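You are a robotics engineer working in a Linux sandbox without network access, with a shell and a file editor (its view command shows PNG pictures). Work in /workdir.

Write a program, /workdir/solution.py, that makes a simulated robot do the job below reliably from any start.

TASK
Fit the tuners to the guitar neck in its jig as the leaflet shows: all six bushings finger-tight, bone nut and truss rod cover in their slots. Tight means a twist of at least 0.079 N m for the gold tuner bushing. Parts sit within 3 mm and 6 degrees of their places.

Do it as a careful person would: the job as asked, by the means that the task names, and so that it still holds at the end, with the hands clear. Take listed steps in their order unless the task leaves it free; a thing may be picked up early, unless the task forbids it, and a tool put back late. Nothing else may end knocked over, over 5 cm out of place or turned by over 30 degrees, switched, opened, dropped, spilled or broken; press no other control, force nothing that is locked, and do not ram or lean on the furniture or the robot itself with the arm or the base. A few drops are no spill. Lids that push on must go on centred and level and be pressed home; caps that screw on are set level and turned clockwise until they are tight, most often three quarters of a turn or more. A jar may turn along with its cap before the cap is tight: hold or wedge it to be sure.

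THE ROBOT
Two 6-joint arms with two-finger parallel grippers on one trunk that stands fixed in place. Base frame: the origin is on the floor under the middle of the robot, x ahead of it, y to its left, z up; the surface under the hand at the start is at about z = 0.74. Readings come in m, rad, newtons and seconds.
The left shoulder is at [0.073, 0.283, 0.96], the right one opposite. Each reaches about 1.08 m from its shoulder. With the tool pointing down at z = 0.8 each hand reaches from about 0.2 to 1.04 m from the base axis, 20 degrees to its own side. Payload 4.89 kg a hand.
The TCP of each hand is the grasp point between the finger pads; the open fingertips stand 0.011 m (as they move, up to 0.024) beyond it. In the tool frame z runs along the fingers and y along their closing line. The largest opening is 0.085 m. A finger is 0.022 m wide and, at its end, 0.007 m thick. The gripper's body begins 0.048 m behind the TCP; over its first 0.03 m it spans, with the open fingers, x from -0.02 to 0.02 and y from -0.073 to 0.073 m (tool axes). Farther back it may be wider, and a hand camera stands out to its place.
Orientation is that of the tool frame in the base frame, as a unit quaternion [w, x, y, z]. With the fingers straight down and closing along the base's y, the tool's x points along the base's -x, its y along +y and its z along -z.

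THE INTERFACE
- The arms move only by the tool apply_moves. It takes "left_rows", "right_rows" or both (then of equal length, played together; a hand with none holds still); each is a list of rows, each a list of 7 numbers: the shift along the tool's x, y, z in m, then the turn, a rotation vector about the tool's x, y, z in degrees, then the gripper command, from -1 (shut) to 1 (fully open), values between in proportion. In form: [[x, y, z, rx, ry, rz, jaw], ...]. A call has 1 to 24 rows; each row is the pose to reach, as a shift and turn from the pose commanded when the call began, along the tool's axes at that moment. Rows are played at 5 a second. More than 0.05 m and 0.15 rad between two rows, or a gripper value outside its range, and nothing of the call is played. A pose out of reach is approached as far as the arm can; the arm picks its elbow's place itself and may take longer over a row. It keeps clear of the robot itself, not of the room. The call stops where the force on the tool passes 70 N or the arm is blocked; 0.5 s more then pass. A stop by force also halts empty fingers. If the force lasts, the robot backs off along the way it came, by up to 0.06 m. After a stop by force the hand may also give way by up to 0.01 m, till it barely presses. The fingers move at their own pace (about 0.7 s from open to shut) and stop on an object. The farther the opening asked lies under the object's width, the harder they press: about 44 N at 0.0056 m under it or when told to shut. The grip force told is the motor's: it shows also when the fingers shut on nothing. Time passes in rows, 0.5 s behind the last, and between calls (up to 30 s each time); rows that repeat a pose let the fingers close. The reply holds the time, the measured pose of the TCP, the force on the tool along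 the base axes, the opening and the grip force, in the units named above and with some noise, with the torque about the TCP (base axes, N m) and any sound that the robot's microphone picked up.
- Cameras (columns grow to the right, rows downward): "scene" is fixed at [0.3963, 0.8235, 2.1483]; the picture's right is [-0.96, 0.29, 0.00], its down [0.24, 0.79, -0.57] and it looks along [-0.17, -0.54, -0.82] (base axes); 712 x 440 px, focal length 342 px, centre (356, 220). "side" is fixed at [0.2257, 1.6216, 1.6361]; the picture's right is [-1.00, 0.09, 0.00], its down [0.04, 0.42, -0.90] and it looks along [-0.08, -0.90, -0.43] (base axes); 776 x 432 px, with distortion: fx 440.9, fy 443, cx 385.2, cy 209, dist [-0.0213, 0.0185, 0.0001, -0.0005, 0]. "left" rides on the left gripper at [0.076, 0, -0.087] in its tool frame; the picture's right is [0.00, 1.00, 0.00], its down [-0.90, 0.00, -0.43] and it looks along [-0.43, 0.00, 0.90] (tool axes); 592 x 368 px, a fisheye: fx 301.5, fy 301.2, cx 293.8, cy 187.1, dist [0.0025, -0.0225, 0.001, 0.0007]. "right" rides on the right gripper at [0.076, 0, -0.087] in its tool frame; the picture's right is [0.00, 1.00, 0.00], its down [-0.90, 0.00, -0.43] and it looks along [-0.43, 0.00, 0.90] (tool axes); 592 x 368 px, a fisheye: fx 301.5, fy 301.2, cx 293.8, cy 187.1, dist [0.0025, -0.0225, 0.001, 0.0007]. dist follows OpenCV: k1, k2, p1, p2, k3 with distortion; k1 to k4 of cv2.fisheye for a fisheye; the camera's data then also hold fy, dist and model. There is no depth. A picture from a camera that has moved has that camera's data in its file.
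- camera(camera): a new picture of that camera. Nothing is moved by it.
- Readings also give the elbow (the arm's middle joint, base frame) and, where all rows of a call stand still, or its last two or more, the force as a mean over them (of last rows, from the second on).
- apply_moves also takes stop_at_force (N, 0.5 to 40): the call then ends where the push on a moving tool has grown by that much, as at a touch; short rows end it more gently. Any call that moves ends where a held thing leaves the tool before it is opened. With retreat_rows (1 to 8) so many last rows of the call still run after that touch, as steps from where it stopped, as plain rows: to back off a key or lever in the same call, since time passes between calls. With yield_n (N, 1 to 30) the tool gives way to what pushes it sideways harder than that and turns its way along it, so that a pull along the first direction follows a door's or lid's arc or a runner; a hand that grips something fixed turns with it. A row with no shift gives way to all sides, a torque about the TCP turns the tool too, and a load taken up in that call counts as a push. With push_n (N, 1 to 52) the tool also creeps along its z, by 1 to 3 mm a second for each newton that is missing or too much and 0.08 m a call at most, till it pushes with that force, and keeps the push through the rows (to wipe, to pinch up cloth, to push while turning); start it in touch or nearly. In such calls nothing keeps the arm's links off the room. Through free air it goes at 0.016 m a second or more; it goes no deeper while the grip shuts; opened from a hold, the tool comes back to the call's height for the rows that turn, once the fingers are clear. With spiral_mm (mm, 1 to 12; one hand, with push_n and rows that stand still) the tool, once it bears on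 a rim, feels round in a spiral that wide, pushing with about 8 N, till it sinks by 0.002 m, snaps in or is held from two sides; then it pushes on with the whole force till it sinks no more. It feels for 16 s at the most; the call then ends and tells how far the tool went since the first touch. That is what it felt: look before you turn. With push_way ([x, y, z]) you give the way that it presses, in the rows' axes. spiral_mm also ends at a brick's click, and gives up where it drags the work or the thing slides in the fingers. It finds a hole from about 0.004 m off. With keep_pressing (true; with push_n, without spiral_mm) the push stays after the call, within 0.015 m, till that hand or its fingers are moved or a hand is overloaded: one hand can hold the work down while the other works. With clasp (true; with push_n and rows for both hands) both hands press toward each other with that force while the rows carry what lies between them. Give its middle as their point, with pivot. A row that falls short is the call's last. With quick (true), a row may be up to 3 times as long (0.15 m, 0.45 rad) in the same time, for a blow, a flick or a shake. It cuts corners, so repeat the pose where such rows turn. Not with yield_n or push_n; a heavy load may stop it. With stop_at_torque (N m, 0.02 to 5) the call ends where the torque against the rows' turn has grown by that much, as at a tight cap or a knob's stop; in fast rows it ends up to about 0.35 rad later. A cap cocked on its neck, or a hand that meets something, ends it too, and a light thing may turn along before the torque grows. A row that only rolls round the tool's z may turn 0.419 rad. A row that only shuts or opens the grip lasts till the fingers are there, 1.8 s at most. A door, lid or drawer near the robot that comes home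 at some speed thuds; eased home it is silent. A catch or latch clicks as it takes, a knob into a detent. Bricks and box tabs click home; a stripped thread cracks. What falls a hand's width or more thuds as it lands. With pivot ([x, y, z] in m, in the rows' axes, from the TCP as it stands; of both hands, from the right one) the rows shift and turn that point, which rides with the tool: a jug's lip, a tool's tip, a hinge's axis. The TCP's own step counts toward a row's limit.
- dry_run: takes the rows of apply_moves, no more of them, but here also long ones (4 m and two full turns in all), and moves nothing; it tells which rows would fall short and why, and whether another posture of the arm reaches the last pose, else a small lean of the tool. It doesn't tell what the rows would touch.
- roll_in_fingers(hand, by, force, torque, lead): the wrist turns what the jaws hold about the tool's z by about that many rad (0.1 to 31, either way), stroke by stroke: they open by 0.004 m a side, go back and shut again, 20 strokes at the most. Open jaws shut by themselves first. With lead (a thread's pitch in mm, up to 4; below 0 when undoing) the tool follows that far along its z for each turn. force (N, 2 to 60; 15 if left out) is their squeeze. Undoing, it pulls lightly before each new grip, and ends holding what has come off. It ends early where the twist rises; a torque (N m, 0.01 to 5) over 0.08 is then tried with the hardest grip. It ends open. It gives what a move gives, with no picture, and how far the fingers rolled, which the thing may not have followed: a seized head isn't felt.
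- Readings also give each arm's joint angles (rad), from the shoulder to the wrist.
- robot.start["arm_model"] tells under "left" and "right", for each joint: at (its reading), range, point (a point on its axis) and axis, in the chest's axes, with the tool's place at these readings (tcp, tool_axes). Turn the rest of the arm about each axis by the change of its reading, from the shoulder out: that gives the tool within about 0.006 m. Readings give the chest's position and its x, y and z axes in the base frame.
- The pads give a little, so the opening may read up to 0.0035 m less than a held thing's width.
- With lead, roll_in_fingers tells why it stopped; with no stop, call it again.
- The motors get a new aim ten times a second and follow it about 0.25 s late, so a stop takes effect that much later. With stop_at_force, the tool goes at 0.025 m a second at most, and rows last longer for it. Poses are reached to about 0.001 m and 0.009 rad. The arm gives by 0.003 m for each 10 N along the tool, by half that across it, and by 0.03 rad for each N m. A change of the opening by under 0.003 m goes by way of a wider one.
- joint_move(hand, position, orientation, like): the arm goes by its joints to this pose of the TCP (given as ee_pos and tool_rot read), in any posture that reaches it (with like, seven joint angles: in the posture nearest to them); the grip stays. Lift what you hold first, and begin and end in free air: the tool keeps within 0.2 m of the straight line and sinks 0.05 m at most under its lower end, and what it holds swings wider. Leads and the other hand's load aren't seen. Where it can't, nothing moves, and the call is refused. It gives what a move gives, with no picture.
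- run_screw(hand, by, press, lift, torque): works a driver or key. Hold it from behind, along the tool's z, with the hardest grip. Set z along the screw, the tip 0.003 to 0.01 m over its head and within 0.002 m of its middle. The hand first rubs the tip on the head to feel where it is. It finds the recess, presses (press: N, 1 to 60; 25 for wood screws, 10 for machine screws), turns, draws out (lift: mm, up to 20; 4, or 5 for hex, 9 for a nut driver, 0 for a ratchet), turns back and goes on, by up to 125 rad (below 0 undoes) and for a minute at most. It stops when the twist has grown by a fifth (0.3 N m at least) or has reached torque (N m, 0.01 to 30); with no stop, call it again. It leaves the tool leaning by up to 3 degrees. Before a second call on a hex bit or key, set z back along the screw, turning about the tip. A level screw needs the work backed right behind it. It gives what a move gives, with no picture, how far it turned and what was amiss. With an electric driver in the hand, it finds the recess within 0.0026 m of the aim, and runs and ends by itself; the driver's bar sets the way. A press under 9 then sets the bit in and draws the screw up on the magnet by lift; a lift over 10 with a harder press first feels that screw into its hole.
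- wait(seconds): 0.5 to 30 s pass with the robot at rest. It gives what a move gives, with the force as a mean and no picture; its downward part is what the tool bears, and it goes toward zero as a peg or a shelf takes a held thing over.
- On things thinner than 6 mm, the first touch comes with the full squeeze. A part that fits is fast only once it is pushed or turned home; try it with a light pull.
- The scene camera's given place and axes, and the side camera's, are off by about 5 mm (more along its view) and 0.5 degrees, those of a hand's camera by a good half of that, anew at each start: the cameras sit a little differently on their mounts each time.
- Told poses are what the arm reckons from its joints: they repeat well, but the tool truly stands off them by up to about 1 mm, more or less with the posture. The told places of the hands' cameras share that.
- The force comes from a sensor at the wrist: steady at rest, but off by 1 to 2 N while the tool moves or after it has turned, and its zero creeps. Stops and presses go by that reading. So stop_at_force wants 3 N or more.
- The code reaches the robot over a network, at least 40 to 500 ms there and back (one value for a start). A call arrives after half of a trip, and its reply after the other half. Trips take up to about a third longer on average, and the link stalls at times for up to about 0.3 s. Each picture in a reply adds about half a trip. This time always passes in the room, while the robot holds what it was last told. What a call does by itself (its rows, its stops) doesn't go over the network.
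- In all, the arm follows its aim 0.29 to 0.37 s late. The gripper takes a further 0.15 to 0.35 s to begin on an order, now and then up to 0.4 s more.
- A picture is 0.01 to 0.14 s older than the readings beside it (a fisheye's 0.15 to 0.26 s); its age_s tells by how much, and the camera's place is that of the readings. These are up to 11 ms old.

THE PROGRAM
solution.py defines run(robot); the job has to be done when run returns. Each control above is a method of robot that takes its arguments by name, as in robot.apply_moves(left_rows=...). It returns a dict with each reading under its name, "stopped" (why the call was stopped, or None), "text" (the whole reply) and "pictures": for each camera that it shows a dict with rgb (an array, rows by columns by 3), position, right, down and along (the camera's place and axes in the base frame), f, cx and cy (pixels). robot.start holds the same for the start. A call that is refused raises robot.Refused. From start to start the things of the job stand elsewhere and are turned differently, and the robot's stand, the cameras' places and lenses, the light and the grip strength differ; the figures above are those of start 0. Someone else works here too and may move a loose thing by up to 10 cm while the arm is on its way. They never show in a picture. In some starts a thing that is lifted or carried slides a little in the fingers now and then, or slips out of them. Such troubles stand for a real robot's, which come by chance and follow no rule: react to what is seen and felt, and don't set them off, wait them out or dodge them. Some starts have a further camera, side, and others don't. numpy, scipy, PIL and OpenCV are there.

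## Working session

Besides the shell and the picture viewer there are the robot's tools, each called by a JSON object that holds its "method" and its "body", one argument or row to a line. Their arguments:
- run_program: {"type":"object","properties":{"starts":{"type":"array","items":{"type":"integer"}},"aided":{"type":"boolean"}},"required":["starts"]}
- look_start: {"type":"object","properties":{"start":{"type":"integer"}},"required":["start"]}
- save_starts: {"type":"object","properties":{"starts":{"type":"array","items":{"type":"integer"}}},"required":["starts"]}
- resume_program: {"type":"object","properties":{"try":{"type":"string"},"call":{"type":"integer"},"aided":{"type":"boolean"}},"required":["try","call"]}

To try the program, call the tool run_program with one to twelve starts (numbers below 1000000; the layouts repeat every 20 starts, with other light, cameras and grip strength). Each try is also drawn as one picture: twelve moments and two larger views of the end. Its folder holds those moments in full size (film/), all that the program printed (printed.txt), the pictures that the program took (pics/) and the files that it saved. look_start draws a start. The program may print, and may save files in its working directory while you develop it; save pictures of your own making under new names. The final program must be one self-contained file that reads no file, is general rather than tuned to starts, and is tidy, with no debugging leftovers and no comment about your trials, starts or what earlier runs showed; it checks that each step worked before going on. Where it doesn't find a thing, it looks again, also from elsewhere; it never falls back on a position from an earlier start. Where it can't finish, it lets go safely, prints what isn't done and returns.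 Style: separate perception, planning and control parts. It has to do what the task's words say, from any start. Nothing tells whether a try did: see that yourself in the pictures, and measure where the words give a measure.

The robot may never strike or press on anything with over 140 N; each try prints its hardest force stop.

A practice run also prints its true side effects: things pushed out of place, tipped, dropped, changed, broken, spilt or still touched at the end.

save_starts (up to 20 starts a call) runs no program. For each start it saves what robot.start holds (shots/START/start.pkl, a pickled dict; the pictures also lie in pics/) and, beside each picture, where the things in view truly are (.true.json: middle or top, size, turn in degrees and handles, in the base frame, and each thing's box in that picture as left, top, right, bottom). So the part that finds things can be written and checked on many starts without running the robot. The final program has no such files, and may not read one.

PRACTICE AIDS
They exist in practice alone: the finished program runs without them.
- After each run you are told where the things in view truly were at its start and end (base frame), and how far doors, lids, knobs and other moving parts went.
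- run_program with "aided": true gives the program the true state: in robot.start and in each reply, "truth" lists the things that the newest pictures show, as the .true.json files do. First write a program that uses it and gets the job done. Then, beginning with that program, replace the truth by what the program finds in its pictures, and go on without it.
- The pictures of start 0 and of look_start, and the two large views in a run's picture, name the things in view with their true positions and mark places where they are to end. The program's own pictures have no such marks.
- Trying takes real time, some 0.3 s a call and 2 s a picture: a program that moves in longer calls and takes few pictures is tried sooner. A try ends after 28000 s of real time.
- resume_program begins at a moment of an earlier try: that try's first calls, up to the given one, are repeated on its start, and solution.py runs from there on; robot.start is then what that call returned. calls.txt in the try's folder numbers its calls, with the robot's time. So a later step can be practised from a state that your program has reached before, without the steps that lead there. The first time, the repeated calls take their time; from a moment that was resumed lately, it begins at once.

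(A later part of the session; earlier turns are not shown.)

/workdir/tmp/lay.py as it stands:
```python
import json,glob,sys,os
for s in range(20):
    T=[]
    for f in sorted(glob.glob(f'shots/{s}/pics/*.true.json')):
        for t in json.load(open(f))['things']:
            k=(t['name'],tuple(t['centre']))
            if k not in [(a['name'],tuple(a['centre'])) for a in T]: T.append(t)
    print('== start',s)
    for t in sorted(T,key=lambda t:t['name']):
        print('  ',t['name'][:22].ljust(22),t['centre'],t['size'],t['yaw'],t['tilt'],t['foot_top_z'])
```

```bash
cd /workdir; python3 tmp/lay.py | tail -n +186
```

```text
   tuner                  [0.495, 0.309, 0.76] [0.02, 0.048, 0.04] 19.0 0 [0.74, 0.78]
   tuner jig              [0.65, -0.262, 0.768] [0.67, 0.124, 0.056] -90.0 0 [0.74, 0.796]
== start 11
   cream truss rod cover  [0.514, 0.202, 0.757] [0.038, 0.024, 0.01] -90.0 0 [0.752, 0.762]
   gold tuner bushing     [0.555, 0.177, 0.755] [0.015, 0.015, 0.011] 179.0 0 [0.75, 0.761]
   gold tuner bushing     [0.607, 0.104, 0.745] [0.015, 0.015, 0.011] -58.0 0 [0.74, 0.751]
   gold tuner bushing     [0.558, 0.334, 0.745] [0.015, 0.015, 0.011] 104.0 180 [0.74, 0.751]
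   gold tuner bushing     [0.494, 0.333, 0.745] [0.015, 0.015, 0.011] 71.0 0 [0.74, 0.751]
   gold tuner bushing     [0.814, 0.154, 0.745] [0.015, 0.015, 0.011] -13.0 0 [0.74, 0.751]
   gold tuner bushing     [0.789, 0.09, 0.745] [0.015, 0.015, 0.011] -73.0 0 [0.74, 0.751]
   maple guitar neck      [0.525, -0.213, 0.776] [0.642, 0.075, 0.025] -90.0 0 [0.764, 0.789]
   neck board             [0.525, -0.219, 0.752] [0.67, 0.09, 0.024] -90.0 0 [0.74, 0.764]
   slotted bone nut       [0.514, 0.273, 0.758] [0.006, 0.043, 0.009] 0.0 0 [0.754, 0.763]
   tuner                  [0.652, 0.306, 0.77] [0.02, 0.048, 0.04] -109.0 0 [0.75, 0.79]
   tuner                  [0.838, 0.231, 0.76] [0.02, 0.048, 0.04] -105.0 0 [0.74, 0.78]
   tuner                  [0.604, 0.187, 0.771] [0.02, 0.048, 0.04] -128.0 1 [0.75, 0.791]
   tuner                  [0.832, 0.326, 0.75] [0.02, 0.048, 0.04] -63.0 90 [0.74, 0.76]
   tuner                  [0.687, 0.374, 0.76] [0.02, 0.048, 0.04] 27.0 0 [0.74, 0.78]
   tuner                  [0.551, 0.376, 0.76] [0.02, 0.048, 0.04] -145.0 0 [0.74, 0.78]
== start 12
   cream truss rod cover  [0.634, 0.088, 0.756] [0.038, 0.024, 0.01] 148.0 6 [0.748, 0.763]
   gold tuner bushing     [0.567, -0.052, 0.745] [0.015, 0.015, 0.011] -23.0 0 [0.74, 0.751]
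   gold tuner bushing     [0.568, -0.151, 0.745] [0.015, 0.015, 0.011] -80.0 0 [0.74, 0.751]
   gold tuner bushing     [0.682, 0.245, 0.745] [0.015, 0.015, 0.011] -46.0 0 [0.74, 0.751]
   gold tuner bushing     [0.73, 0.244, 0.745] [0.015, 0.015, 0.011] -159.0 0 [0.74, 0.751]
   gold tuner bushing     [0.837, 0.132, 0.755] [0.015, 0.015, 0.011] 170.0 0 [0.75, 0.761]
   gold tuner bushing     [0.657, 0.339, 0.745] [0.015, 0.015, 0.011] 14.0 0 [0.74, 0.751]
   maple guitar neck      [0.654, -0.317, 0.776] [0.642, 0.075, 0.025] -92.0 0 [0.764, 0.789]
   neck board             [0.653, -0.323, 0.752] [0.67, 0.09, 0.024] -92.0 0 [0.74, 0.764]
   slotted bone nut       [0.614, 0.173, 0.758] [0.006, 0.043, 0.009] 0.0 0 [0.754, 0.763]
   tuner                  [0.778, 0.195, 0.77] [0.02, 0.048, 0.04] -25.0 0 [0.75, 0.79]
   tuner                  [0.84, 0.245, 0.76] [0.02, 0.048, 0.04] -96.0 0 [0.74, 0.78]
   tuner                  [0.752, 0.064, 0.77] [0.02, 0.048, 0.04] 25.0 0 [0.75, 0.79]
   tuner                  [0.907, -0.004, 0.76] [0.02, 0.048, 0.04] -107.0 0 [0.74, 0.78]
   tuner                  [0.923, 0.06, 0.763] [0.02, 0.048, 0.04] -157.0 7 [0.74, 0.785]
   tuner                  [0.932, 0.136, 0.763] [0.02, 0.048, 0.04] 94.0 22 [0.735, 0.791]
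== start 13
   cream truss rod cover  [0.461, 0.17, 0.755] [0.038, 0.024, 0.01] 106.0 0 [0.75, 0.76]
   gold tuner bushing     [0.712, 0.011, 0.745] [0.015, 0.015, 0.011] -166.0 0 [0.74, 0.751]
   gold tuner bushing     [0.516, 0.295, 0.755] [0.015, 0.015, 0.011] 35.0 0 [0.75, 0.761]
   gold tuner bushing     [0.371, 0.058, 0.745] [0.015, 0.015, 0.011] -176.0 0 [0.74, 0.751]
   gold tuner bushing     [0.352, 0.128, 0.745] [0.015, 0.015, 0.011] -137.0 0 [0.74, 0.751]
   gold tuner bushing     [0.672, 0.352, 0.745] [0.015, 0.015, 0.011] -149.0 0 [0.74, 0.751]
   gold tuner bushing     [0.472, 0.408, 0.745] [0.015, 0.015, 0.011] 138.0 0 [0.74, 0.751]
   maple guitar neck      [0.453, -0.219, 0.776] [0.642, 0.075, 0.025] -90.0 0 [0.764, 0.789]
   slotted bone nut       [0.414, 0.273, 0.758] [0.006, 0.043, 0.009] 0.0 0 [0.754, 0.763]
   tuner                  [0.567, 0.26, 0.77] [0.02, 0.048, 0.04] -26.0 0 [0.75, 0.79]
   tuner                  [0.472, 0.335, 0.76] [0.02, 0.048, 0.04] -98.0 0 [0.74, 0.78]
   tuner                  [0.556, 0.167, 0.77] [0.02, 0.048, 0.04] 28.0 0 [0.75, 0.79]
   tuner                  [0.778, 0.226, 0.76] [0.02, 0.048, 0.04] 32.0 0 [0.74, 0.78]
   tuner                  [0.737, 0.338, 0.76] [0.02, 0.048, 0.04] 153.0 0 [0.74, 0.78]
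   tuner                  [0.658, 0.301, 0.77] [0.02, 0.048, 0.04] 178.0 0 [0.75, 0.79]
   tuner jig              [0.6, -0.212, 0.768] [0.67, 0.124, 0.056] -90.0 0 [0.74, 0.796]
== start 14
   cream truss rod cover  [0.565, -0.194, 0.745] [0.038, 0.024, 0.01] 54.0 0 [0.74, 0.75]
   gold tuner bushing     [0.781, 0.054, 0.745] [0.015, 0.015, 0.011] -109.0 0 [0.74, 0.751]
   gold tuner bushing     [0.711, 0.03, 0.745] [0.015, 0.015, 0.011] -143.0 0 [0.74, 0.751]
   gold tuner bushing     [0.714, 0.138, 0.755] [0.015, 0.015, 0.011] -27.0 0 [0.75, 0.761]
   gold tuner bushing     [0.892, 0.199, 0.755] [0.015, 0.015, 0.011] -178.0 0 [0.75, 0.761]
   gold tuner bushing     [0.802, 0.337, 0.745] [0.015, 0.015, 0.011] -166.0 0 [0.74, 0.751]
   gold tuner bushing     [0.904, -0.157, 0.745] [0.015, 0.015, 0.011] -139.0 0 [0.74, 0.751]
   maple guitar neck      [0.653, -0.326, 0.776] [0.642, 0.075, 0.025] -89.0 0 [0.764, 0.789]
   red tuner board        [0.75, 0.137, 0.749] [0.146, 0.32, 0.018] -90.0 0 [0.74, 0.758]
   slotted bone nut       [0.614, 0.173, 0.758] [0.006, 0.043, 0.009] 0.0 0 [0.754, 0.763]
   tuner                  [0.828, 0.084, 0.77] [0.02, 0.048, 0.04] -40.0 0 [0.75, 0.79]
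   tuner                  [0.568, 0.089, 0.76] [0.02, 0.048, 0.04] -151.0 0 [0.74, 0.78]
   tuner                  [0.941, 0.195, 0.76] [0.02, 0.048, 0.04] 42.0 0 [0.74, 0.78]
   tuner                  [0.814, 0.275, 0.76] [0.02, 0.048, 0.04] 103.0 0 [0.74, 0.78]
   tuner                  [0.619, 0.274, 0.76] [0.02, 0.048, 0.04] -119.0 0 [0.74, 0.78]
   tuner                  [0.841, 0.186, 0.77] [0.02, 0.048, 0.04] -46.0 0 [0.75, 0.79]
== start 15
   cream truss rod cover  [0.513, 0.199, 0.745] [0.038, 0.024, 0.01] 64.0 0 [0.74, 0.75]
   gold tuner bushing     [0.832, 0.169, 0.755] [0.015, 0.015, 0.011] 32.0 0 [0.75, 0.761]
   gold tuner bushing     [0.873, 0.168, 0.745] [0.015, 0.015, 0.011] 76.0 0 [0.74, 0.751]
   gold tuner bushing     [0.712, 0.331, 0.745] [0.015, 0.015, 0.011] 164.0 0 [0.74, 0.751]
   gold tuner bushing     [0.536, 0.098, 0.745] [0.015, 0.015, 0.011] -172.0 0 [0.74, 0.751]
   gold tuner bushing     [0.617, 0.324, 0.745] [0.015, 0.015, 0.011] -51.0 0 [0.74, 0.751]
   gold tuner bushing     [0.634, 0.179, 0.755] [0.015, 0.015, 0.011] -15.0 0 [0.75, 0.761]
   maple guitar neck      [0.597, -0.367, 0.776] [0.642, 0.075, 0.025] -93.0 0 [0.764, 0.789]
   neck board             [0.596, -0.373, 0.752] [0.67, 0.09, 0.024] -93.0 0 [0.74, 0.764]
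   slotted bone nut       [0.564, 0.223, 0.758] [0.006, 0.043, 0.009] 0.0 0 [0.754, 0.763]
   tuner                  [0.692, 0.129, 0.77] [0.02, 0.048, 0.04] 114.0 0 [0.75, 0.79]
   tuner                  [0.526, 0.312, 0.76] [0.02, 0.048, 0.04] -69.0 0 [0.74, 0.78]
   tuner                  [0.867, 0.038, 0.76] [0.02, 0.048, 0.04] -10.0 0 [0.74, 0.78]
   tuner                  [0.819, 0.248, 0.77] [0.02, 0.048, 0.04] 61.0 0 [0.75, 0.79]
   tuner                  [0.862, 0.095, 0.76] [0.02, 0.048, 0.04] 85.0 0 [0.74, 0.78]
   tuner                  [0.788, 0.326, 0.76] [0.02, 0.048, 0.04] 30.0 0 [0.74, 0.78]
== start 16
   cream truss rod cover  [0.473, 0.151, 0.745] [0.038, 0.024, 0.01] -82.0 0 [0.74, 0.75]
   gold tuner bushing     [0.921, 0.2, 0.745] [0.015, 0.015, 0.011] 63.0 0 [0.74, 0.751]
   gold tuner bushing     [0.682, 0.118, 0.755] [0.015, 0.015, 0.011] -173.0 0 [0.75, 0.761]
   gold tuner bushing     [0.658, 0.271, 0.745] [0.015, 0.015, 0.011] 23.0 0 [0.74, 0.751]
   gold tuner bushing     [0.947, 0.292, 0.745] [0.015, 0.015, 0.011] 146.0 0 [0.74, 0.751]
   gold tuner bushing     [0.627, 0.124, 0.755] [0.015, 0.015, 0.011] 107.0 0 [0.75, 0.761]
   gold tuner bushing     [0.613, -0.082, 0.745] [0.015, 0.015, 0.011] -170.0 0 [0.74, 0.751]
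   maple guitar neck      [0.535, -0.263, 0.776] [0.642, 0.075, 0.025] -91.0 0 [0.764, 0.789]
   slotted bone nut       [0.514, 0.223, 0.758] [0.006, 0.043, 0.009] 0.0 0 [0.754, 0.763]
   tuner                  [0.524, 0.326, 0.76] [0.02, 0.048, 0.04] 138.0 0 [0.74, 0.78]
   tuner                  [0.634, 0.333, 0.76] [0.02, 0.048, 0.04] 98.0 0 [0.74, 0.78]
   tuner                  [0.58, 0.298, 0.76] [0.02, 0.048, 0.04] 1.0 0 [0.74, 0.78]
   tuner                  [0.853, 0.14, 0.75] [0.02, 0.048, 0.04] -59.0 90 [0.74, 0.76]
   tuner                  [0.754, 0.29, 0.75] [0.02, 0.048, 0.04] -25.0 90 [0.74, 0.76]
   tuner                  [0.817, -0.026, 0.76] [0.02, 0.048, 0.04] 68.0 0 [0.74, 0.78]
   tuner jig              [0.7, -0.262, 0.768] [0.67, 0.124, 0.056] -90.0 0 [0.74, 0.796]
== start 17
   cream truss rod cover  [0.717, 0.097, 0.755] [0.038, 0.024, 0.01] -54.0 0 [0.75, 0.76]
   gold tuner bushing     [0.701, 0.141, 0.755] [0.015, 0.015, 0.011] 93.0 0 [0.75, 0.761]
   gold tuner bushing     [0.588, 0.055, 0.745] [0.015, 0.015, 0.011] -33.0 0 [0.74, 0.751]
   gold tuner bushing     [0.464, 0.081, 0.755] [0.015, 0.015, 0.011] -20.0 0 [0.75, 0.761]
   gold tuner bushing     [0.419, -0.023, 0.745] [0.015, 0.015, 0.011] 4.0 0 [0.74, 0.751]
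   gold tuner bushing     [0.862, 0.158, 0.745] [0.015, 0.015, 0.011] 37.0 0 [0.74, 0.751]
   gold tuner bushing     [0.418, 0.201, 0.745] [0.015, 0.015, 0.011] 51.0 180 [0.74, 0.751]
   maple guitar neck      [0.495, -0.398, 0.776] [0.642, 0.075, 0.025] -95.0 0 [0.764, 0.789]
   slotted bone nut       [0.464, 0.173, 0.758] [0.006, 0.043, 0.009] 0.0 0 [0.754, 0.763]
   tuner                  [0.495, 0.253, 0.76] [0.02, 0.048, 0.04] 148.0 0 [0.74, 0.78]
   tuner                  [0.79, 0.226, 0.76] [0.02, 0.048, 0.04] -69.0 0 [0.74, 0.78]
   tuner                  [0.639, 0.064, 0.77] [0.02, 0.048, 0.04] 41.0 0 [0.75, 0.79]
   tuner                  [0.798, 0.153, 0.76] [0.02, 0.048, 0.04] 131.0 0 [0.74, 0.78]
   tuner                  [0.765, -0.008, 0.76] [0.02, 0.048, 0.04] 79.0 0 [0.74, 0.78]
   tuner                  [0.648, 0.245, 0.76] [0.02, 0.048, 0.04] -104.0 0 [0.74, 0.78]
   tuner jig              [0.65, -0.312, 0.768] [0.67, 0.124, 0.056] -90.0 0 [0.74, 0.796]
== start 18
   cream truss rod cover  [0.468, 0.118, 0.755] [0.038, 0.024, 0.01] -141.0 0 [0.75, 0.76]
   gold tuner bushing     [0.518, 0.105, 0.745] [0.015, 0.015, 0.011] -97.0 0 [0.74, 0.751]
   gold tuner bushing     [0.817, 0.145, 0.745] [0.015, 0.015, 0.011] 50.0 0 [0.74, 0.751]
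   gold tuner bushing     [0.652, 0.301, 0.745] [0.015, 0.015, 0.011] 130.0 0 [0.74, 0.751]
   gold tuner bushing     [0.419, 0.003, 0.745] [0.015, 0.015, 0.011] -2.0 0 [0.74, 0.751]
   gold tuner bushing     [0.558, 0.088, 0.745] [0.015, 0.015, 0.011] -23.0 0 [0.74, 0.751]
   gold tuner bushing     [0.525, 0.34, 0.745] [0.015, 0.015, 0.011] -19.0 0 [0.74, 0.751]
   maple guitar neck      [0.49, -0.256, 0.776] [0.642, 0.075, 0.025] -90.0 0 [0.764, 0.789]
   slotted bone nut       [0.464, 0.223, 0.758] [0.006, 0.043, 0.009] 0.0 0 [0.754, 0.763]
   tuner                  [0.784, 0.298, 0.76] [0.02, 0.048, 0.04] -85.0 0 [0.74, 0.78]
   tuner                  [0.562, 0.3, 0.76] [0.02, 0.048, 0.04] 82.0 0 [0.74, 0.78]
   tuner                  [0.697, 0.255, 0.77] [0.02, 0.048, 0.04] -105.0 0 [0.75, 0.79]
   tuner                  [0.806, 0.224, 0.76] [0.02, 0.048, 0.04] -154.0 0 [0.74, 0.78]
   tuner                  [0.507, 0.206, 0.77] [0.02, 0.048, 0.04] -121.0 0 [0.75, 0.79]
   tuner                  [0.755, 0.094, 0.76] [0.02, 0.048, 0.04] 81.0 0 [0.74, 0.78]
   tuner jig              [0.65, -0.262, 0.768] [0.67, 0.124, 0.056] -90.0 0 [0.74, 0.796]
== start 19
   cream truss rod cover  [0.544, 0.42, 0.745] [0.038, 0.024, 0.01] 118.0 0 [0.74, 0.75]
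   gold tuner bushing     [0.585, 0.326, 0.745] [0.015, 0.015, 0.011] 82.0 0 [0.74, 0.751]
   gold tuner bushing     [0.727, 0.15, 0.747] [0.015, 0.015, 0.011] -14.0 100 [0.736, 0.758]
   gold tuner bushing     [0.609, 0.211, 0.755] [0.015, 0.015, 0.011] -51.0 0 [0.75, 0.761]
   gold tuner bushing     [0.478, 0.216, 0.747] [0.015, 0.015, 0.011] -2.0 102 [0.739, 0.756]
   gold tuner bushing     [0.735, 0.394, 0.745] [0.015, 0.015, 0.011] 166.0 0 [0.74, 0.751]
   gold tuner bushing     [0.832, 0.141, 0.745] [0.015, 0.015, 0.011] 43.0 0 [0.74, 0.751]
   maple guitar neck      [0.555, -0.196, 0.776] [0.642, 0.075, 0.025] -89.0 0 [0.764, 0.789]
   slotted bone nut       [0.509, 0.27, 0.758] [0.006, 0.043, 0.009] 1.0 0 [0.754, 0.763]
   tuner                  [0.733, 0.351, 0.75] [0.02, 0.048, 0.04] -40.0 90 [0.74, 0.76]
   tuner                  [0.723, 0.212, 0.77] [0.02, 0.048, 0.04] 96.0 0 [0.75, 0.79]
   tuner                  [0.842, 0.242, 0.76] [0.02, 0.048, 0.04] 81.0 0 [0.74, 0.78]
   tuner                  [0.788, 0.183, 0.77] [0.02, 0.048, 0.04] -8.0 0 [0.75, 0.79]
   tuner                  [0.779, 0.294, 0.77] [0.02, 0.048, 0.04] -55.0 0 [0.75, 0.79]
   tuner                  [0.462, 0.11, 0.76] [0.02, 0.048, 0.04] -17.0 0 [0.74, 0.78]
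   tuner jig              [0.7, -0.212, 0.768] [0.67, 0.124, 0.056] -90.0 0 [0.74, 0.796]
```

View /workdir/runs/002_start1/pics/000_scene.png

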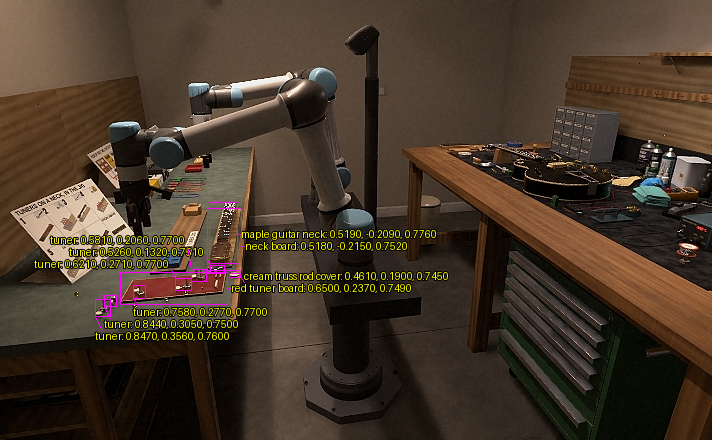

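```bash
cd /workdir; mkdir -p dev; cat > dev/base.py <<'E'
import numpy as np, cv2, pickle
from scipy.spatial.transform import Rotation as Rot

DOWN = np.array([[-1.,0,0],[0,1,0],[0,0,-1]])
def qR(q): return Rot.from_quat([q[1],q[2],q[3],q[0]]).as_matrix()
def Rq(R):
    q=Rot.from_matrix(R).as_quat(); return [q[3],q[0],q[1],q[2]]
def rz(a): return Rot.from_euler('z',a,degrees=True).as_matrix()
def ry(a): return Rot.from_euler('y',a,degrees=True).as_matrix()
def rx(a): return Rot.from_euler('x',a,degrees=True).as_matrix()
CAM_P=np.array([0.076,0,-0.087])
class Dev:
    def __init__(s,robot):
        s.r=robot; s.last=robot.start; s.jaw={'left':1,'right':1}; s.n=0
    def pose(s,h): return np.array(s.last[h+'_ee_pos']),qR(s.last[h+'_tool_rot'])
    def move(s,h,p,R=None,jaw=None,step=0.04,hold=0,**kw):
        if jaw is not None: s.jaw[h]=jaw
        while True:
            p0,R0=s.pose(h)
            if R is None: R=R0
            d=R0.T@(np.array(p)-p0); w=Rot.from_matrix(R0.T@R).as_rotvec()
            n=int(max(1,np.ceil(np.linalg.norm(d)/step),np.ceil(np.linalg.norm(w)/0.14)))
            m=min(n,24-hold)
            rows=[[*(d*k/n),*np.degrees(w*k/n),s.jaw[h]] for k in range(1,m+1)]
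            rows+=[rows[-1]]*hold
            s.last=s.r.apply_moves(**{h+'_rows':[[float(v) for v in r] for r in rows]},**kw)
            if s.last['stopped']: print('stopped',s.last['stopped'])
            if m==n or s.last['stopped']: return s.last
    def look(s,h,target,dist,R):
        along=R@np.array([-0.43,0,0.9]); along/=np.linalg.norm(along)
        return np.array(target)-along*dist-R@CAM_P
    def shot(s,cam,name=None):
        r=s.r.camera(camera=cam); s.n+=1
        d={k:v for k,v in r.items()}
        pickle.dump(d,open(f'shot_{s.n:03d}_{name or cam}.pkl','wb'))
        return r
E
cat > dev/e1.py <<'E'
def run(robot):
    d=Dev(robot)
    r=d.move('left',[0.55,0.35,1.0]); print(r['text']); print(r.keys(), r['pictures'].keys())
    R=ry(-20)@DOWN
    for y in (-0.05,):
        d.move('right',d.look('right',[1.10,y,0.85],0.33,R),R); print(d.last['text']); r=d.shot('right'); print(r['text'])
    R=ry(-35)@DOWN
    for y in (-0.15,-0.05,0.05):
        d.move('right',d.look('right',[1.10,y,0.87],0.22,R),R); d.shot('right')
E
cat dev/base.py dev/e1.py > solution.py
python3 - <<'E'
import pickle,numpy as np,cv2
s=pickle.load(open('/workdir/shots/0/start.pkl','rb'))
def ray(p,u,v):
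    return (u-p['cx'])/p['f']*p['right']+(v-p['cy'])/p['f']*p['down']+p['along']
def tri(a,ua,b,ub):
    da=ray(a,*ua);db=ray(b,*ub)
    t=np.linalg.lstsq(np.c_[da,-db],b['position']-a['position'],rcond=None)[0]
    return a['position']+t[0]*da, b['position']+t[1]*db
P=s['pictures']
for ua,ub in [((69,308),(58,204)),((100,210),(129,164)),((168,217),(174,219)),((154,314),(118,270))]:
    print(tri(P['scene'],ua,P['side'],ub))
E
```

```text
(array([1.22292215, 0.13312202, 1.00059947]), array([1.22641787, 0.13484262, 1.00208223]))
(array([ 1.17011598, -0.29187931,  0.99712175]), array([ 1.16894205, -0.29234498,  0.99678382]))
(array([ 1.05820372, -0.48679011,  0.63311723]), array([ 1.10810811, -0.46863001,  0.63921346]))
(array([1.08678768, 0.08577746, 0.69425367]), array([1.11740304, 0.09885953, 0.70215478]))
```

{"method": "run_program", "body": {
  "starts": [0],
  "aided": true
}}

```text
start 0: the program ran to its end; ended at 10 s after 9 calls; force stops 0; side effects: none; picture: runs/003_start0/film.png
truly, at the start (base frame, m): maple guitar neck middle [0.624, -0.249, 0.776], turned -92.0 degrees; tuner middle [0.641, 0.307, 0.76], turned 45.0 degrees; tuner middle [0.809, 0.119, 0.77], turned 60.0 degrees; tuner middle [0.708, 0.253, 0.77], turned 52.0 degrees; tuner middle [0.867, 0.233, 0.77], turned -90.0 degrees; tuner middle [0.702, 0.316, 0.76], turned 24.0 degrees; tuner middle [0.941, 0.206, 0.76], turned 135.0 degrees; slotted bone nut middle [0.614, 0.223, 0.758], turned 0.0 degrees; cream truss rod cover middle [0.787, 0.319, 0.745], turned 58.0 degrees; gold tuner bushing middle [0.99, 0.352, 0.745], turned -146.0 degrees; gold tuner bushing middle [0.613, 0.124, 0.755], turned -104.0 degrees; gold tuner bushing middle [0.793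, 0.241, 0.755], turned 19.0 degrees; gold tuner bushing middle [0.847, 0.289, 0.745], turned -61.0 degrees; gold tuner bushing middle [0.923, 0.14, 0.747], turned 5.0 degrees; neck board middle [0.624, -0.255, 0.752], turned -92.0 degrees; tuner jig middle [0.8, -0.262, 0.768], turned -90.0 degrees
truly, at the end (base frame, m): maple guitar neck middle [0.624, -0.249, 0.776], turned -92.0 degrees; tuner middle [0.641, 0.307, 0.76], turned 45.0 degrees; tuner middle [0.809, 0.119, 0.77], turned 60.0 degrees; tuner middle [0.708, 0.253, 0.77], turned 52.0 degrees; tuner middle [0.867, 0.233, 0.77], turned -90.0 degrees; tuner middle [0.702, 0.316, 0.76], turned 24.0 degrees; tuner middle [0.941, 0.206, 0.76], turned 135.0 degrees; slotted bone nut middle [0.614, 0.223, 0.758], turned 0.0 degrees; cream truss rod cover middle [0.787, 0.319, 0.745], turned 58.0 degrees; gold tuner bushing middle [0.99, 0.352, 0.745], turned -146.0 degrees; gold tuner bushing middle [0.613, 0.124, 0.755], turned -104.0 degrees; gold tuner bushing middle [0.793, 0.241, 0.755], turned 19.0 degrees; gold tuner bushing middle [0.847, 0.289, 0.745], turned -61.0 degrees; gold tuner bushing middle [0.923, 0.14, 0.747], turned 5.0 degrees; gold tuner bushing middle [0.911, 0.083, 0.745], turned 106.0 degrees; tuner leaflet middle [1.142, -0.068, 0.873], turned -99.0 degrees
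time: 1.7
left_ee_pos: [0.5496, 0.3495, 0.9998]
left_tool_rot: [0.0, 0.0, 1.0, 0.0]
left_wrist_force: [-0.1, -0.1, 0.2]
left_torque: [0.01, -0.01, 0.01]
left_opening: 0.085
left_finger_force: 0.0
left_joint angles: [-0.131, 0.026, 0.0, 1.918, 1.944, 1.571, -0.131]
left_elbow: [0.0721, 0.415, 1.3851]
right_ee_pos: [0.5723, -0.2025, 1.0258]
right_tool_rot: [0.0, 0.0, 1.0, 0.0]
right_wrist_force: [0.4, -0.1, -0.3]
right_torque: [0.02, 0.05, 0.0]
right_opening: 0.085
right_finger_force: 0.1
right_joint angles: [0.159, 0.152, 0.0, 1.709, 1.862, 1.571, 0.157]
right_elbow: [0.1231, -0.4029, 1.38]
left joints allow a turn about the tool's z of: [2.793, -3.142]
chest position: [0.0001, -0.0001, 0.9599]
chest axes: [[1.0, 0.0, 0.0], [0.0, 1.0, 0.0], [0.0, 0.0, 1.0]]
dict_keys(['stopped', 'text', 'time', 'left_ee_pos', 'left_tool_rot', 'left_wrist_force', 'left_torque', 'left_opening', 'left_finger_force', 'left_joint angles', 'left_elbow', 'right_ee_pos', 'right_tool_rot', 'right_wrist_force', 'right_torque', 'right_opening', 'right_finger_force', 'right_joint angles', 'right_elbow', "left joints allow a turn about the tool's z of", 'chest position', 'chest axes', 'truth', 'pictures']) dict_keys([])
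time: 4.9
left_ee_pos: [0.5497, 0.3494, 0.9997]
left_tool_rot: [0.0, 0.0, 1.0, 0.0]
left_wrist_force: [0.2, 0.0, -0.2]
left_torque: [0.01, 0.02, 0.0]
left_opening: 0.085
left_finger_force: 0.1
left_joint angles: [-0.131, 0.026, 0.0, 1.918, 1.944, 1.571, -0.131]
left_elbow: [0.0721, 0.415, 1.3851]
right_ee_pos: [0.9399, -0.0596, 1.0251]
right_tool_rot: [0.165, 0.002, 0.986, 0.001]
right_wrist_force: [1.0, -0.5, 0.1]
right_torque: [0.02, 0.19, 0.02]
right_opening: 0.085
right_finger_force: 0.1
right_joint angles: [0.269, 1.203, 0.0, 0.087, 1.609, 1.656, 0.258]
right_elbow: [0.4399, -0.3081, 1.1131]
right hand out of reach, approached as far as the arm can: row 11 (row 11: joint 3 at its end (1 is at the shoulder); short by 0.027 m and 0.017 rad)
right joints allow a turn about the tool's z of: [2.793, -3.316]
chest position: [0.0002, -0.0001, 0.9599]
chest axes: [[1.0, 0.0, -0.0001], [0.0, 1.0, 0.0], [0.0001, 0.0, 1.0]]
taken
```

```bash
cd /workdir; ls -R runs/003_start0; cat runs/003_start0/calls.txt; python3 - <<'E'
import cv2,glob
for i,f in enumerate(sorted(glob.glob('runs/003_start0/pics/*right.png'))):
    im=cv2.imread(f); im=cv2.rotate(im,cv2.ROTATE_180)
    cv2.imwrite(f'tmp/l{i}.png',cv2.resize(im,None,fx=2.6,fy=2.6,interpolation=cv2.INTER_CUBIC)); print(i,f)
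E
```

```text
runs/003_start0:
calls.txt
film
film.png
pics
printed.txt
shot_001_right.pkl
shot_002_right.pkl
shot_003_right.pkl
shot_004_right.pkl
solution.py

runs/003_start0/film:
00_0s.png
01_0s.png
02_5s.png
03_5s.png
04_5s.png
05_5s.png
06_10s.png
07_10s.png
08_10s.png
09_10s.png
10_10s.png
11_10s.png

runs/003_start0/pics:
000_left.json
000_left.png
000_right.json
000_right.png
000_scene.json
000_scene.png
000_side.json
000_side.png
003_right.json
003_right.png
006_right.json
006_right.png
008_right.json
008_right.png
010_right.json
010_right.png
1 1.7 s apply_moves
2 4.9 s apply_moves
3 5.2 s camera
4 7.1 s apply_moves
5 7.2 s camera
6 8.9 s apply_moves
7 9.1 s camera
8 10.2 s apply_moves
9 10.3 s camera
0 runs/003_start0/pics/000_right.png
1 runs/003_start0/pics/003_right.png
2 runs/003_start0/pics/006_right.png
3 runs/003_start0/pics/008_right.png
4 runs/003_start0/pics/010_right.png
```

View /workdir/tmp/l1.png

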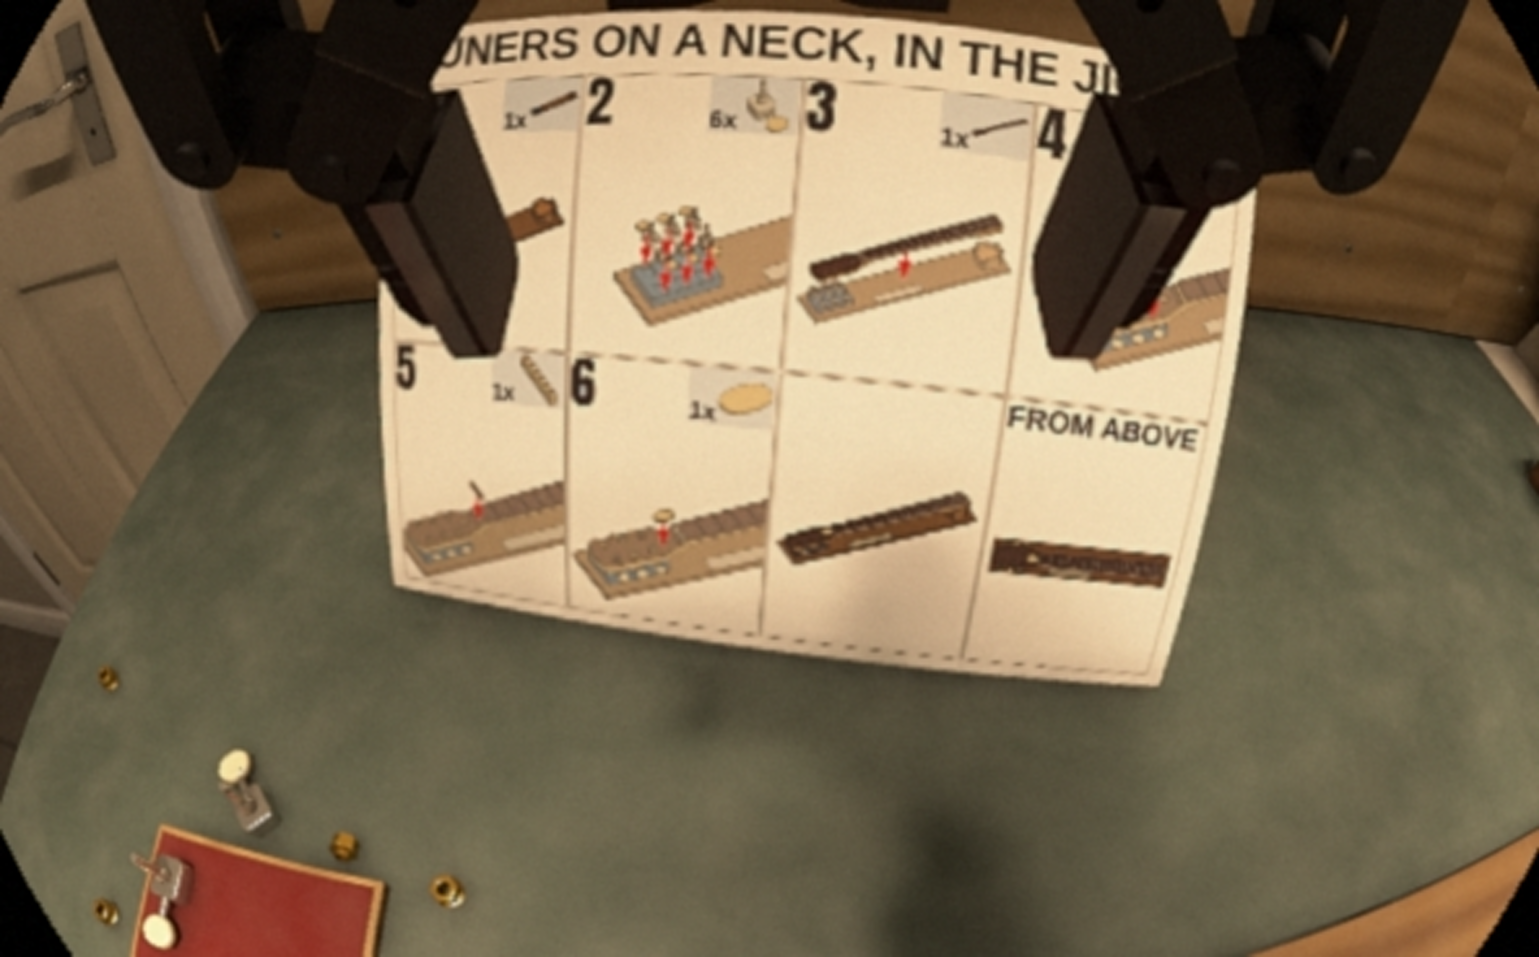

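View /workdir/tmp/l3.png

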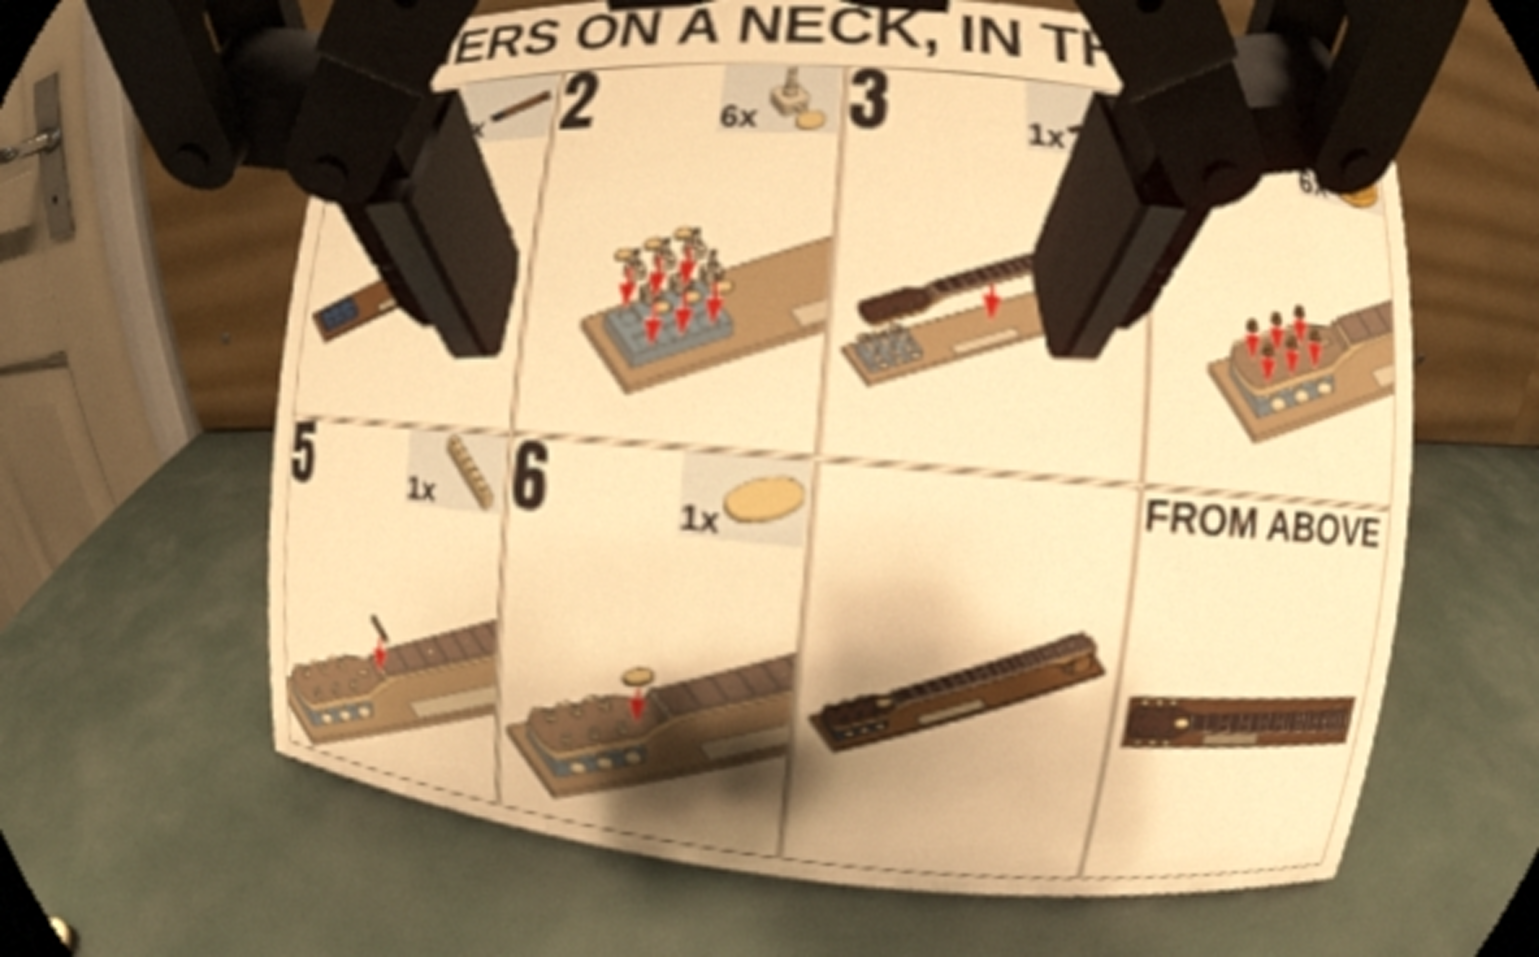

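```bash
cd /workdir; cat > dev/e2.py <<'E'
def run(robot):
    d=Dev(robot)
    def view(h,name,t,dist,yaw,tilt):
        R=rz(yaw)@ry(-tilt)@DOWN
        p=d.look(h,t,dist,R)
        p0,R0=d.pose(h)
        if np.linalg.norm(p-p0)>0.06 or np.linalg.norm(R-R0)>0.3:
            d.move(h,[p0[0],p0[1],max(p0[2],0.87)])
            d.move(h,[p[0],p[1],max(p[2],0.87)],R)
        d.move(h,p,R,hold=2,stop_at_force=None) if False else d.move(h,p,R,hold=2)
        if 'out of reach' in d.last['text']: print(name,'REACH')
        d.shot(h,name)
    def at(h,name,p,yaw,tilt):
        R=rz(yaw)@ry(-tilt)@DOWN
        p0,R0=d.pose(h)
        if np.linalg.norm(p-p0)>0.06 or np.linalg.norm(R-R0)>0.3:
            d.move(h,[p0[0],p0[1],max(p0[2],0.87)])
            d.move(h,[p[0],p[1],max(p[2],0.87)],R)
        d.move(h,p,R,hold=2)
        if 'out of reach' in d.last['text']: print(name,'REACH')
        d.shot(h,name)
    d.move('left',[0.5,0.45,1.0])
    at('right','block_a',[0.84,0.0,0.80],0,0)
    at('right','block_b',[0.83,0.0,0.81],0,35)
    at('right','block_c',[0.80,0.04,0.80],90,0)
    at('right','block_d',[0.80,0.03,0.81],90,35)
    at('right','head_a',[0.67,0.0,0.82],0,0)
    at('right','head_b',[0.67,-0.04,0.82],0,0)
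    at('right','head_c',[0.63,-0.02,0.82],90,0)
    at('right','head_side',[0.62,-0.02,0.83],0,65)
    at('right','neck_side1',[0.60,-0.2,0.82],0,70)
    at('right','neck_side2',[0.60,-0.35,0.82],0,70)
    at('right','neck_side3',[0.60,-0.5,0.82],0,70)
    at('right','heel',[0.65,-0.53,0.82],0,0)
    at('right','cradle_a',[0.83,-0.55,0.83],0,0)
    at('right','cradle_b',[0.80,-0.57,0.83],-90,0)
    at('right','cradle_c',[0.80,-0.55,0.835],-90,45)
    at('right','cradle_d',[0.81,-0.55,0.85],0,45)
    d.move('right',[0.6,-0.5,0.95],DOWN)
    d.move('right',[0.5,-0.4,1.0],DOWN)
    at('left','tuner_a',[0.69,0.307,0.81],0,0)
    at('left','tuner_b',[0.67,0.307,0.815],0,65)
    at('left','tuner_c',[0.665,0.33,0.815],45,55)
    at('left','tuner_d',[0.665,0.285,0.815],-45,55)
    at('left','nut_a',[0.66,0.223,0.79],0,0)
    at('left','nut_b',[0.655,0.21,0.80],0,65)
    at('left','bush_a',[0.665,0.14,0.79],0,0)
    at('left','bush_b',[0.66,0.135,0.805],0,65)
    at('left','head_end',[0.63,0.04,0.835],-90,55)
    at('left','cover_a',[0.83,0.319,0.80],0,0)
    at('left','cover_b',[0.82,0.36,0.805],30,50)
    at('left','lying_a',[0.95,0.13,0.78],0,10)
    at('left','lying_b',[0.945,0.12,0.79],0,45)
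    d.move('left',[0.8,0.2,0.95],DOWN)
E
cat dev/base.py dev/e2.py > solution.py
```

```text
(no output)
```

{"method": "run_program", "body": {
  "starts": [0],
  "aided": true
}}

```text
start 0: the program ran to its end; ended at 169 s after 118 calls; force stops 0; side effects: none; picture: runs/004_start0/film.png
truly, at the start (base frame, m): maple guitar neck middle [0.624, -0.249, 0.776], turned -92.0 degrees; tuner middle [0.641, 0.307, 0.76], turned 45.0 degrees; tuner middle [0.809, 0.119, 0.77], turned 60.0 degrees; tuner middle [0.708, 0.253, 0.77], turned 52.0 degrees; tuner middle [0.867, 0.233, 0.77], turned -90.0 degrees; tuner middle [0.702, 0.316, 0.76], turned 24.0 degrees; tuner middle [0.941, 0.206, 0.76], turned 135.0 degrees; slotted bone nut middle [0.614, 0.223, 0.758], turned 0.0 degrees; cream truss rod cover middle [0.787, 0.319, 0.745], turned 58.0 degrees; gold tuner bushing middle [0.99, 0.352, 0.745], turned -146.0 degrees; gold tuner bushing middle [0.613, 0.124, 0.755], turned -104.0 degrees; gold tuner bushing middle [0.793, 0.241, 0.755], turned 19.0 degrees; gold tuner bushing middle [0.847, 0.289, 0.745], turned -61.0 degrees; gold tuner bushing middle [0.923, 0.14, 0.747], turned 5.0 degrees; neck board middle [0.624, -0.255, 0.752], turned -92.0 degrees; tuner jig middle [0.8, -0.262, 0.768], turned -90.0 degrees
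truly, at the end (base frame, m): maple guitar neck middle [0.624, -0.249, 0.776], turned -92.0 degrees; tuner middle [0.641, 0.307, 0.76], turned 45.0 degrees; tuner middle [0.809, 0.119, 0.77], turned 60.0 degrees; tuner middle [0.708, 0.253, 0.77], turned 52.0 degrees; tuner middle [0.867, 0.233, 0.77], turned -90.0 degrees; tuner middle [0.702, 0.316, 0.76], turned 24.0 degrees; tuner middle [0.941, 0.206, 0.76], turned 135.0 degrees; slotted bone nut middle [0.614, 0.223, 0.758], turned 0.0 degrees; cream truss rod cover middle [0.787, 0.319, 0.745], turned 58.0 degrees; gold tuner bushing middle [0.99, 0.352, 0.745], turned -146.0 degrees; gold tuner bushing middle [0.613, 0.124, 0.755], turned -104.0 degrees; gold tuner bushing middle [0.793, 0.241, 0.755], turned 19.0 degrees; gold tuner bushing middle [0.847, 0.289, 0.745], turned -61.0 degrees; gold tuner bushing middle [0.923, 0.14, 0.747], turned 5.0 degrees; gold tuner bushing middle [0.911, 0.083, 0.745], turned 106.0 degrees; red tuner board middle [0.75, 0.187, 0.749], turned -90.0 degrees
```

```bash
cd /workdir; cat > tmp/mont.py <<'E'
import sys,cv2,pickle,glob,numpy as np
# mont.py out scale cols crop(x0,y0,x1,y1|-) files...
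out=sys.argv[1]; s=float(sys.argv[2]); cols=int(sys.argv[3]); crop=sys.argv[4]
ims=[]
for f in sys.argv[5:]:
    if f.endswith('.pkl'):
        d=pickle.load(open(f,'rb')); p=list(d['pictures'].values())[0]; im=p['rgb'][:,:,::-1].copy()
    else: im=cv2.imread(f)
    if crop!='-':
        x0,y0,x1,y1=map(int,crop.split(',')); im=im[y0:y1,x0:x1]
    im=cv2.resize(im,None,fx=s,fy=s,interpolation=cv2.INTER_CUBIC)
    cv2.putText(im,f.split('/')[-1][:-4],(5,15),0,0.5,(255,255,0),1)
    ims.append(im)
H=max(i.shape[0] for i in ims); W=max(i.shape[1] for i in ims)
ims=[np.pad(i,((0,H-i.shape[0]),(0,W-i.shape[1]),(0,0))) for i in ims]
while len(ims)%cols: ims.append(np.zeros_like(ims[0]))
cv2.imwrite(out,np.vstack([np.hstack(ims[i:i+cols]) for i in range(0,len(ims),cols)]))
E
D=runs/004_start0; python3 tmp/mont.py tmp/a.png 1.4 2 - $D/shot_00[1-4]*.pkl;  python3 tmp/mont.py tmp/b.png 1.4 2 - $D/shot_00[5-8]*.pkl; python3 tmp/mont.py tmp/c.png 1.4 2 - $D/shot_009*.pkl $D/shot_01[0-2]*.pkl; python3 tmp/mont.py tmp/d.png 1.4 2 - $D/shot_01[3-6]*.pkl
```

```text
(no output)
```

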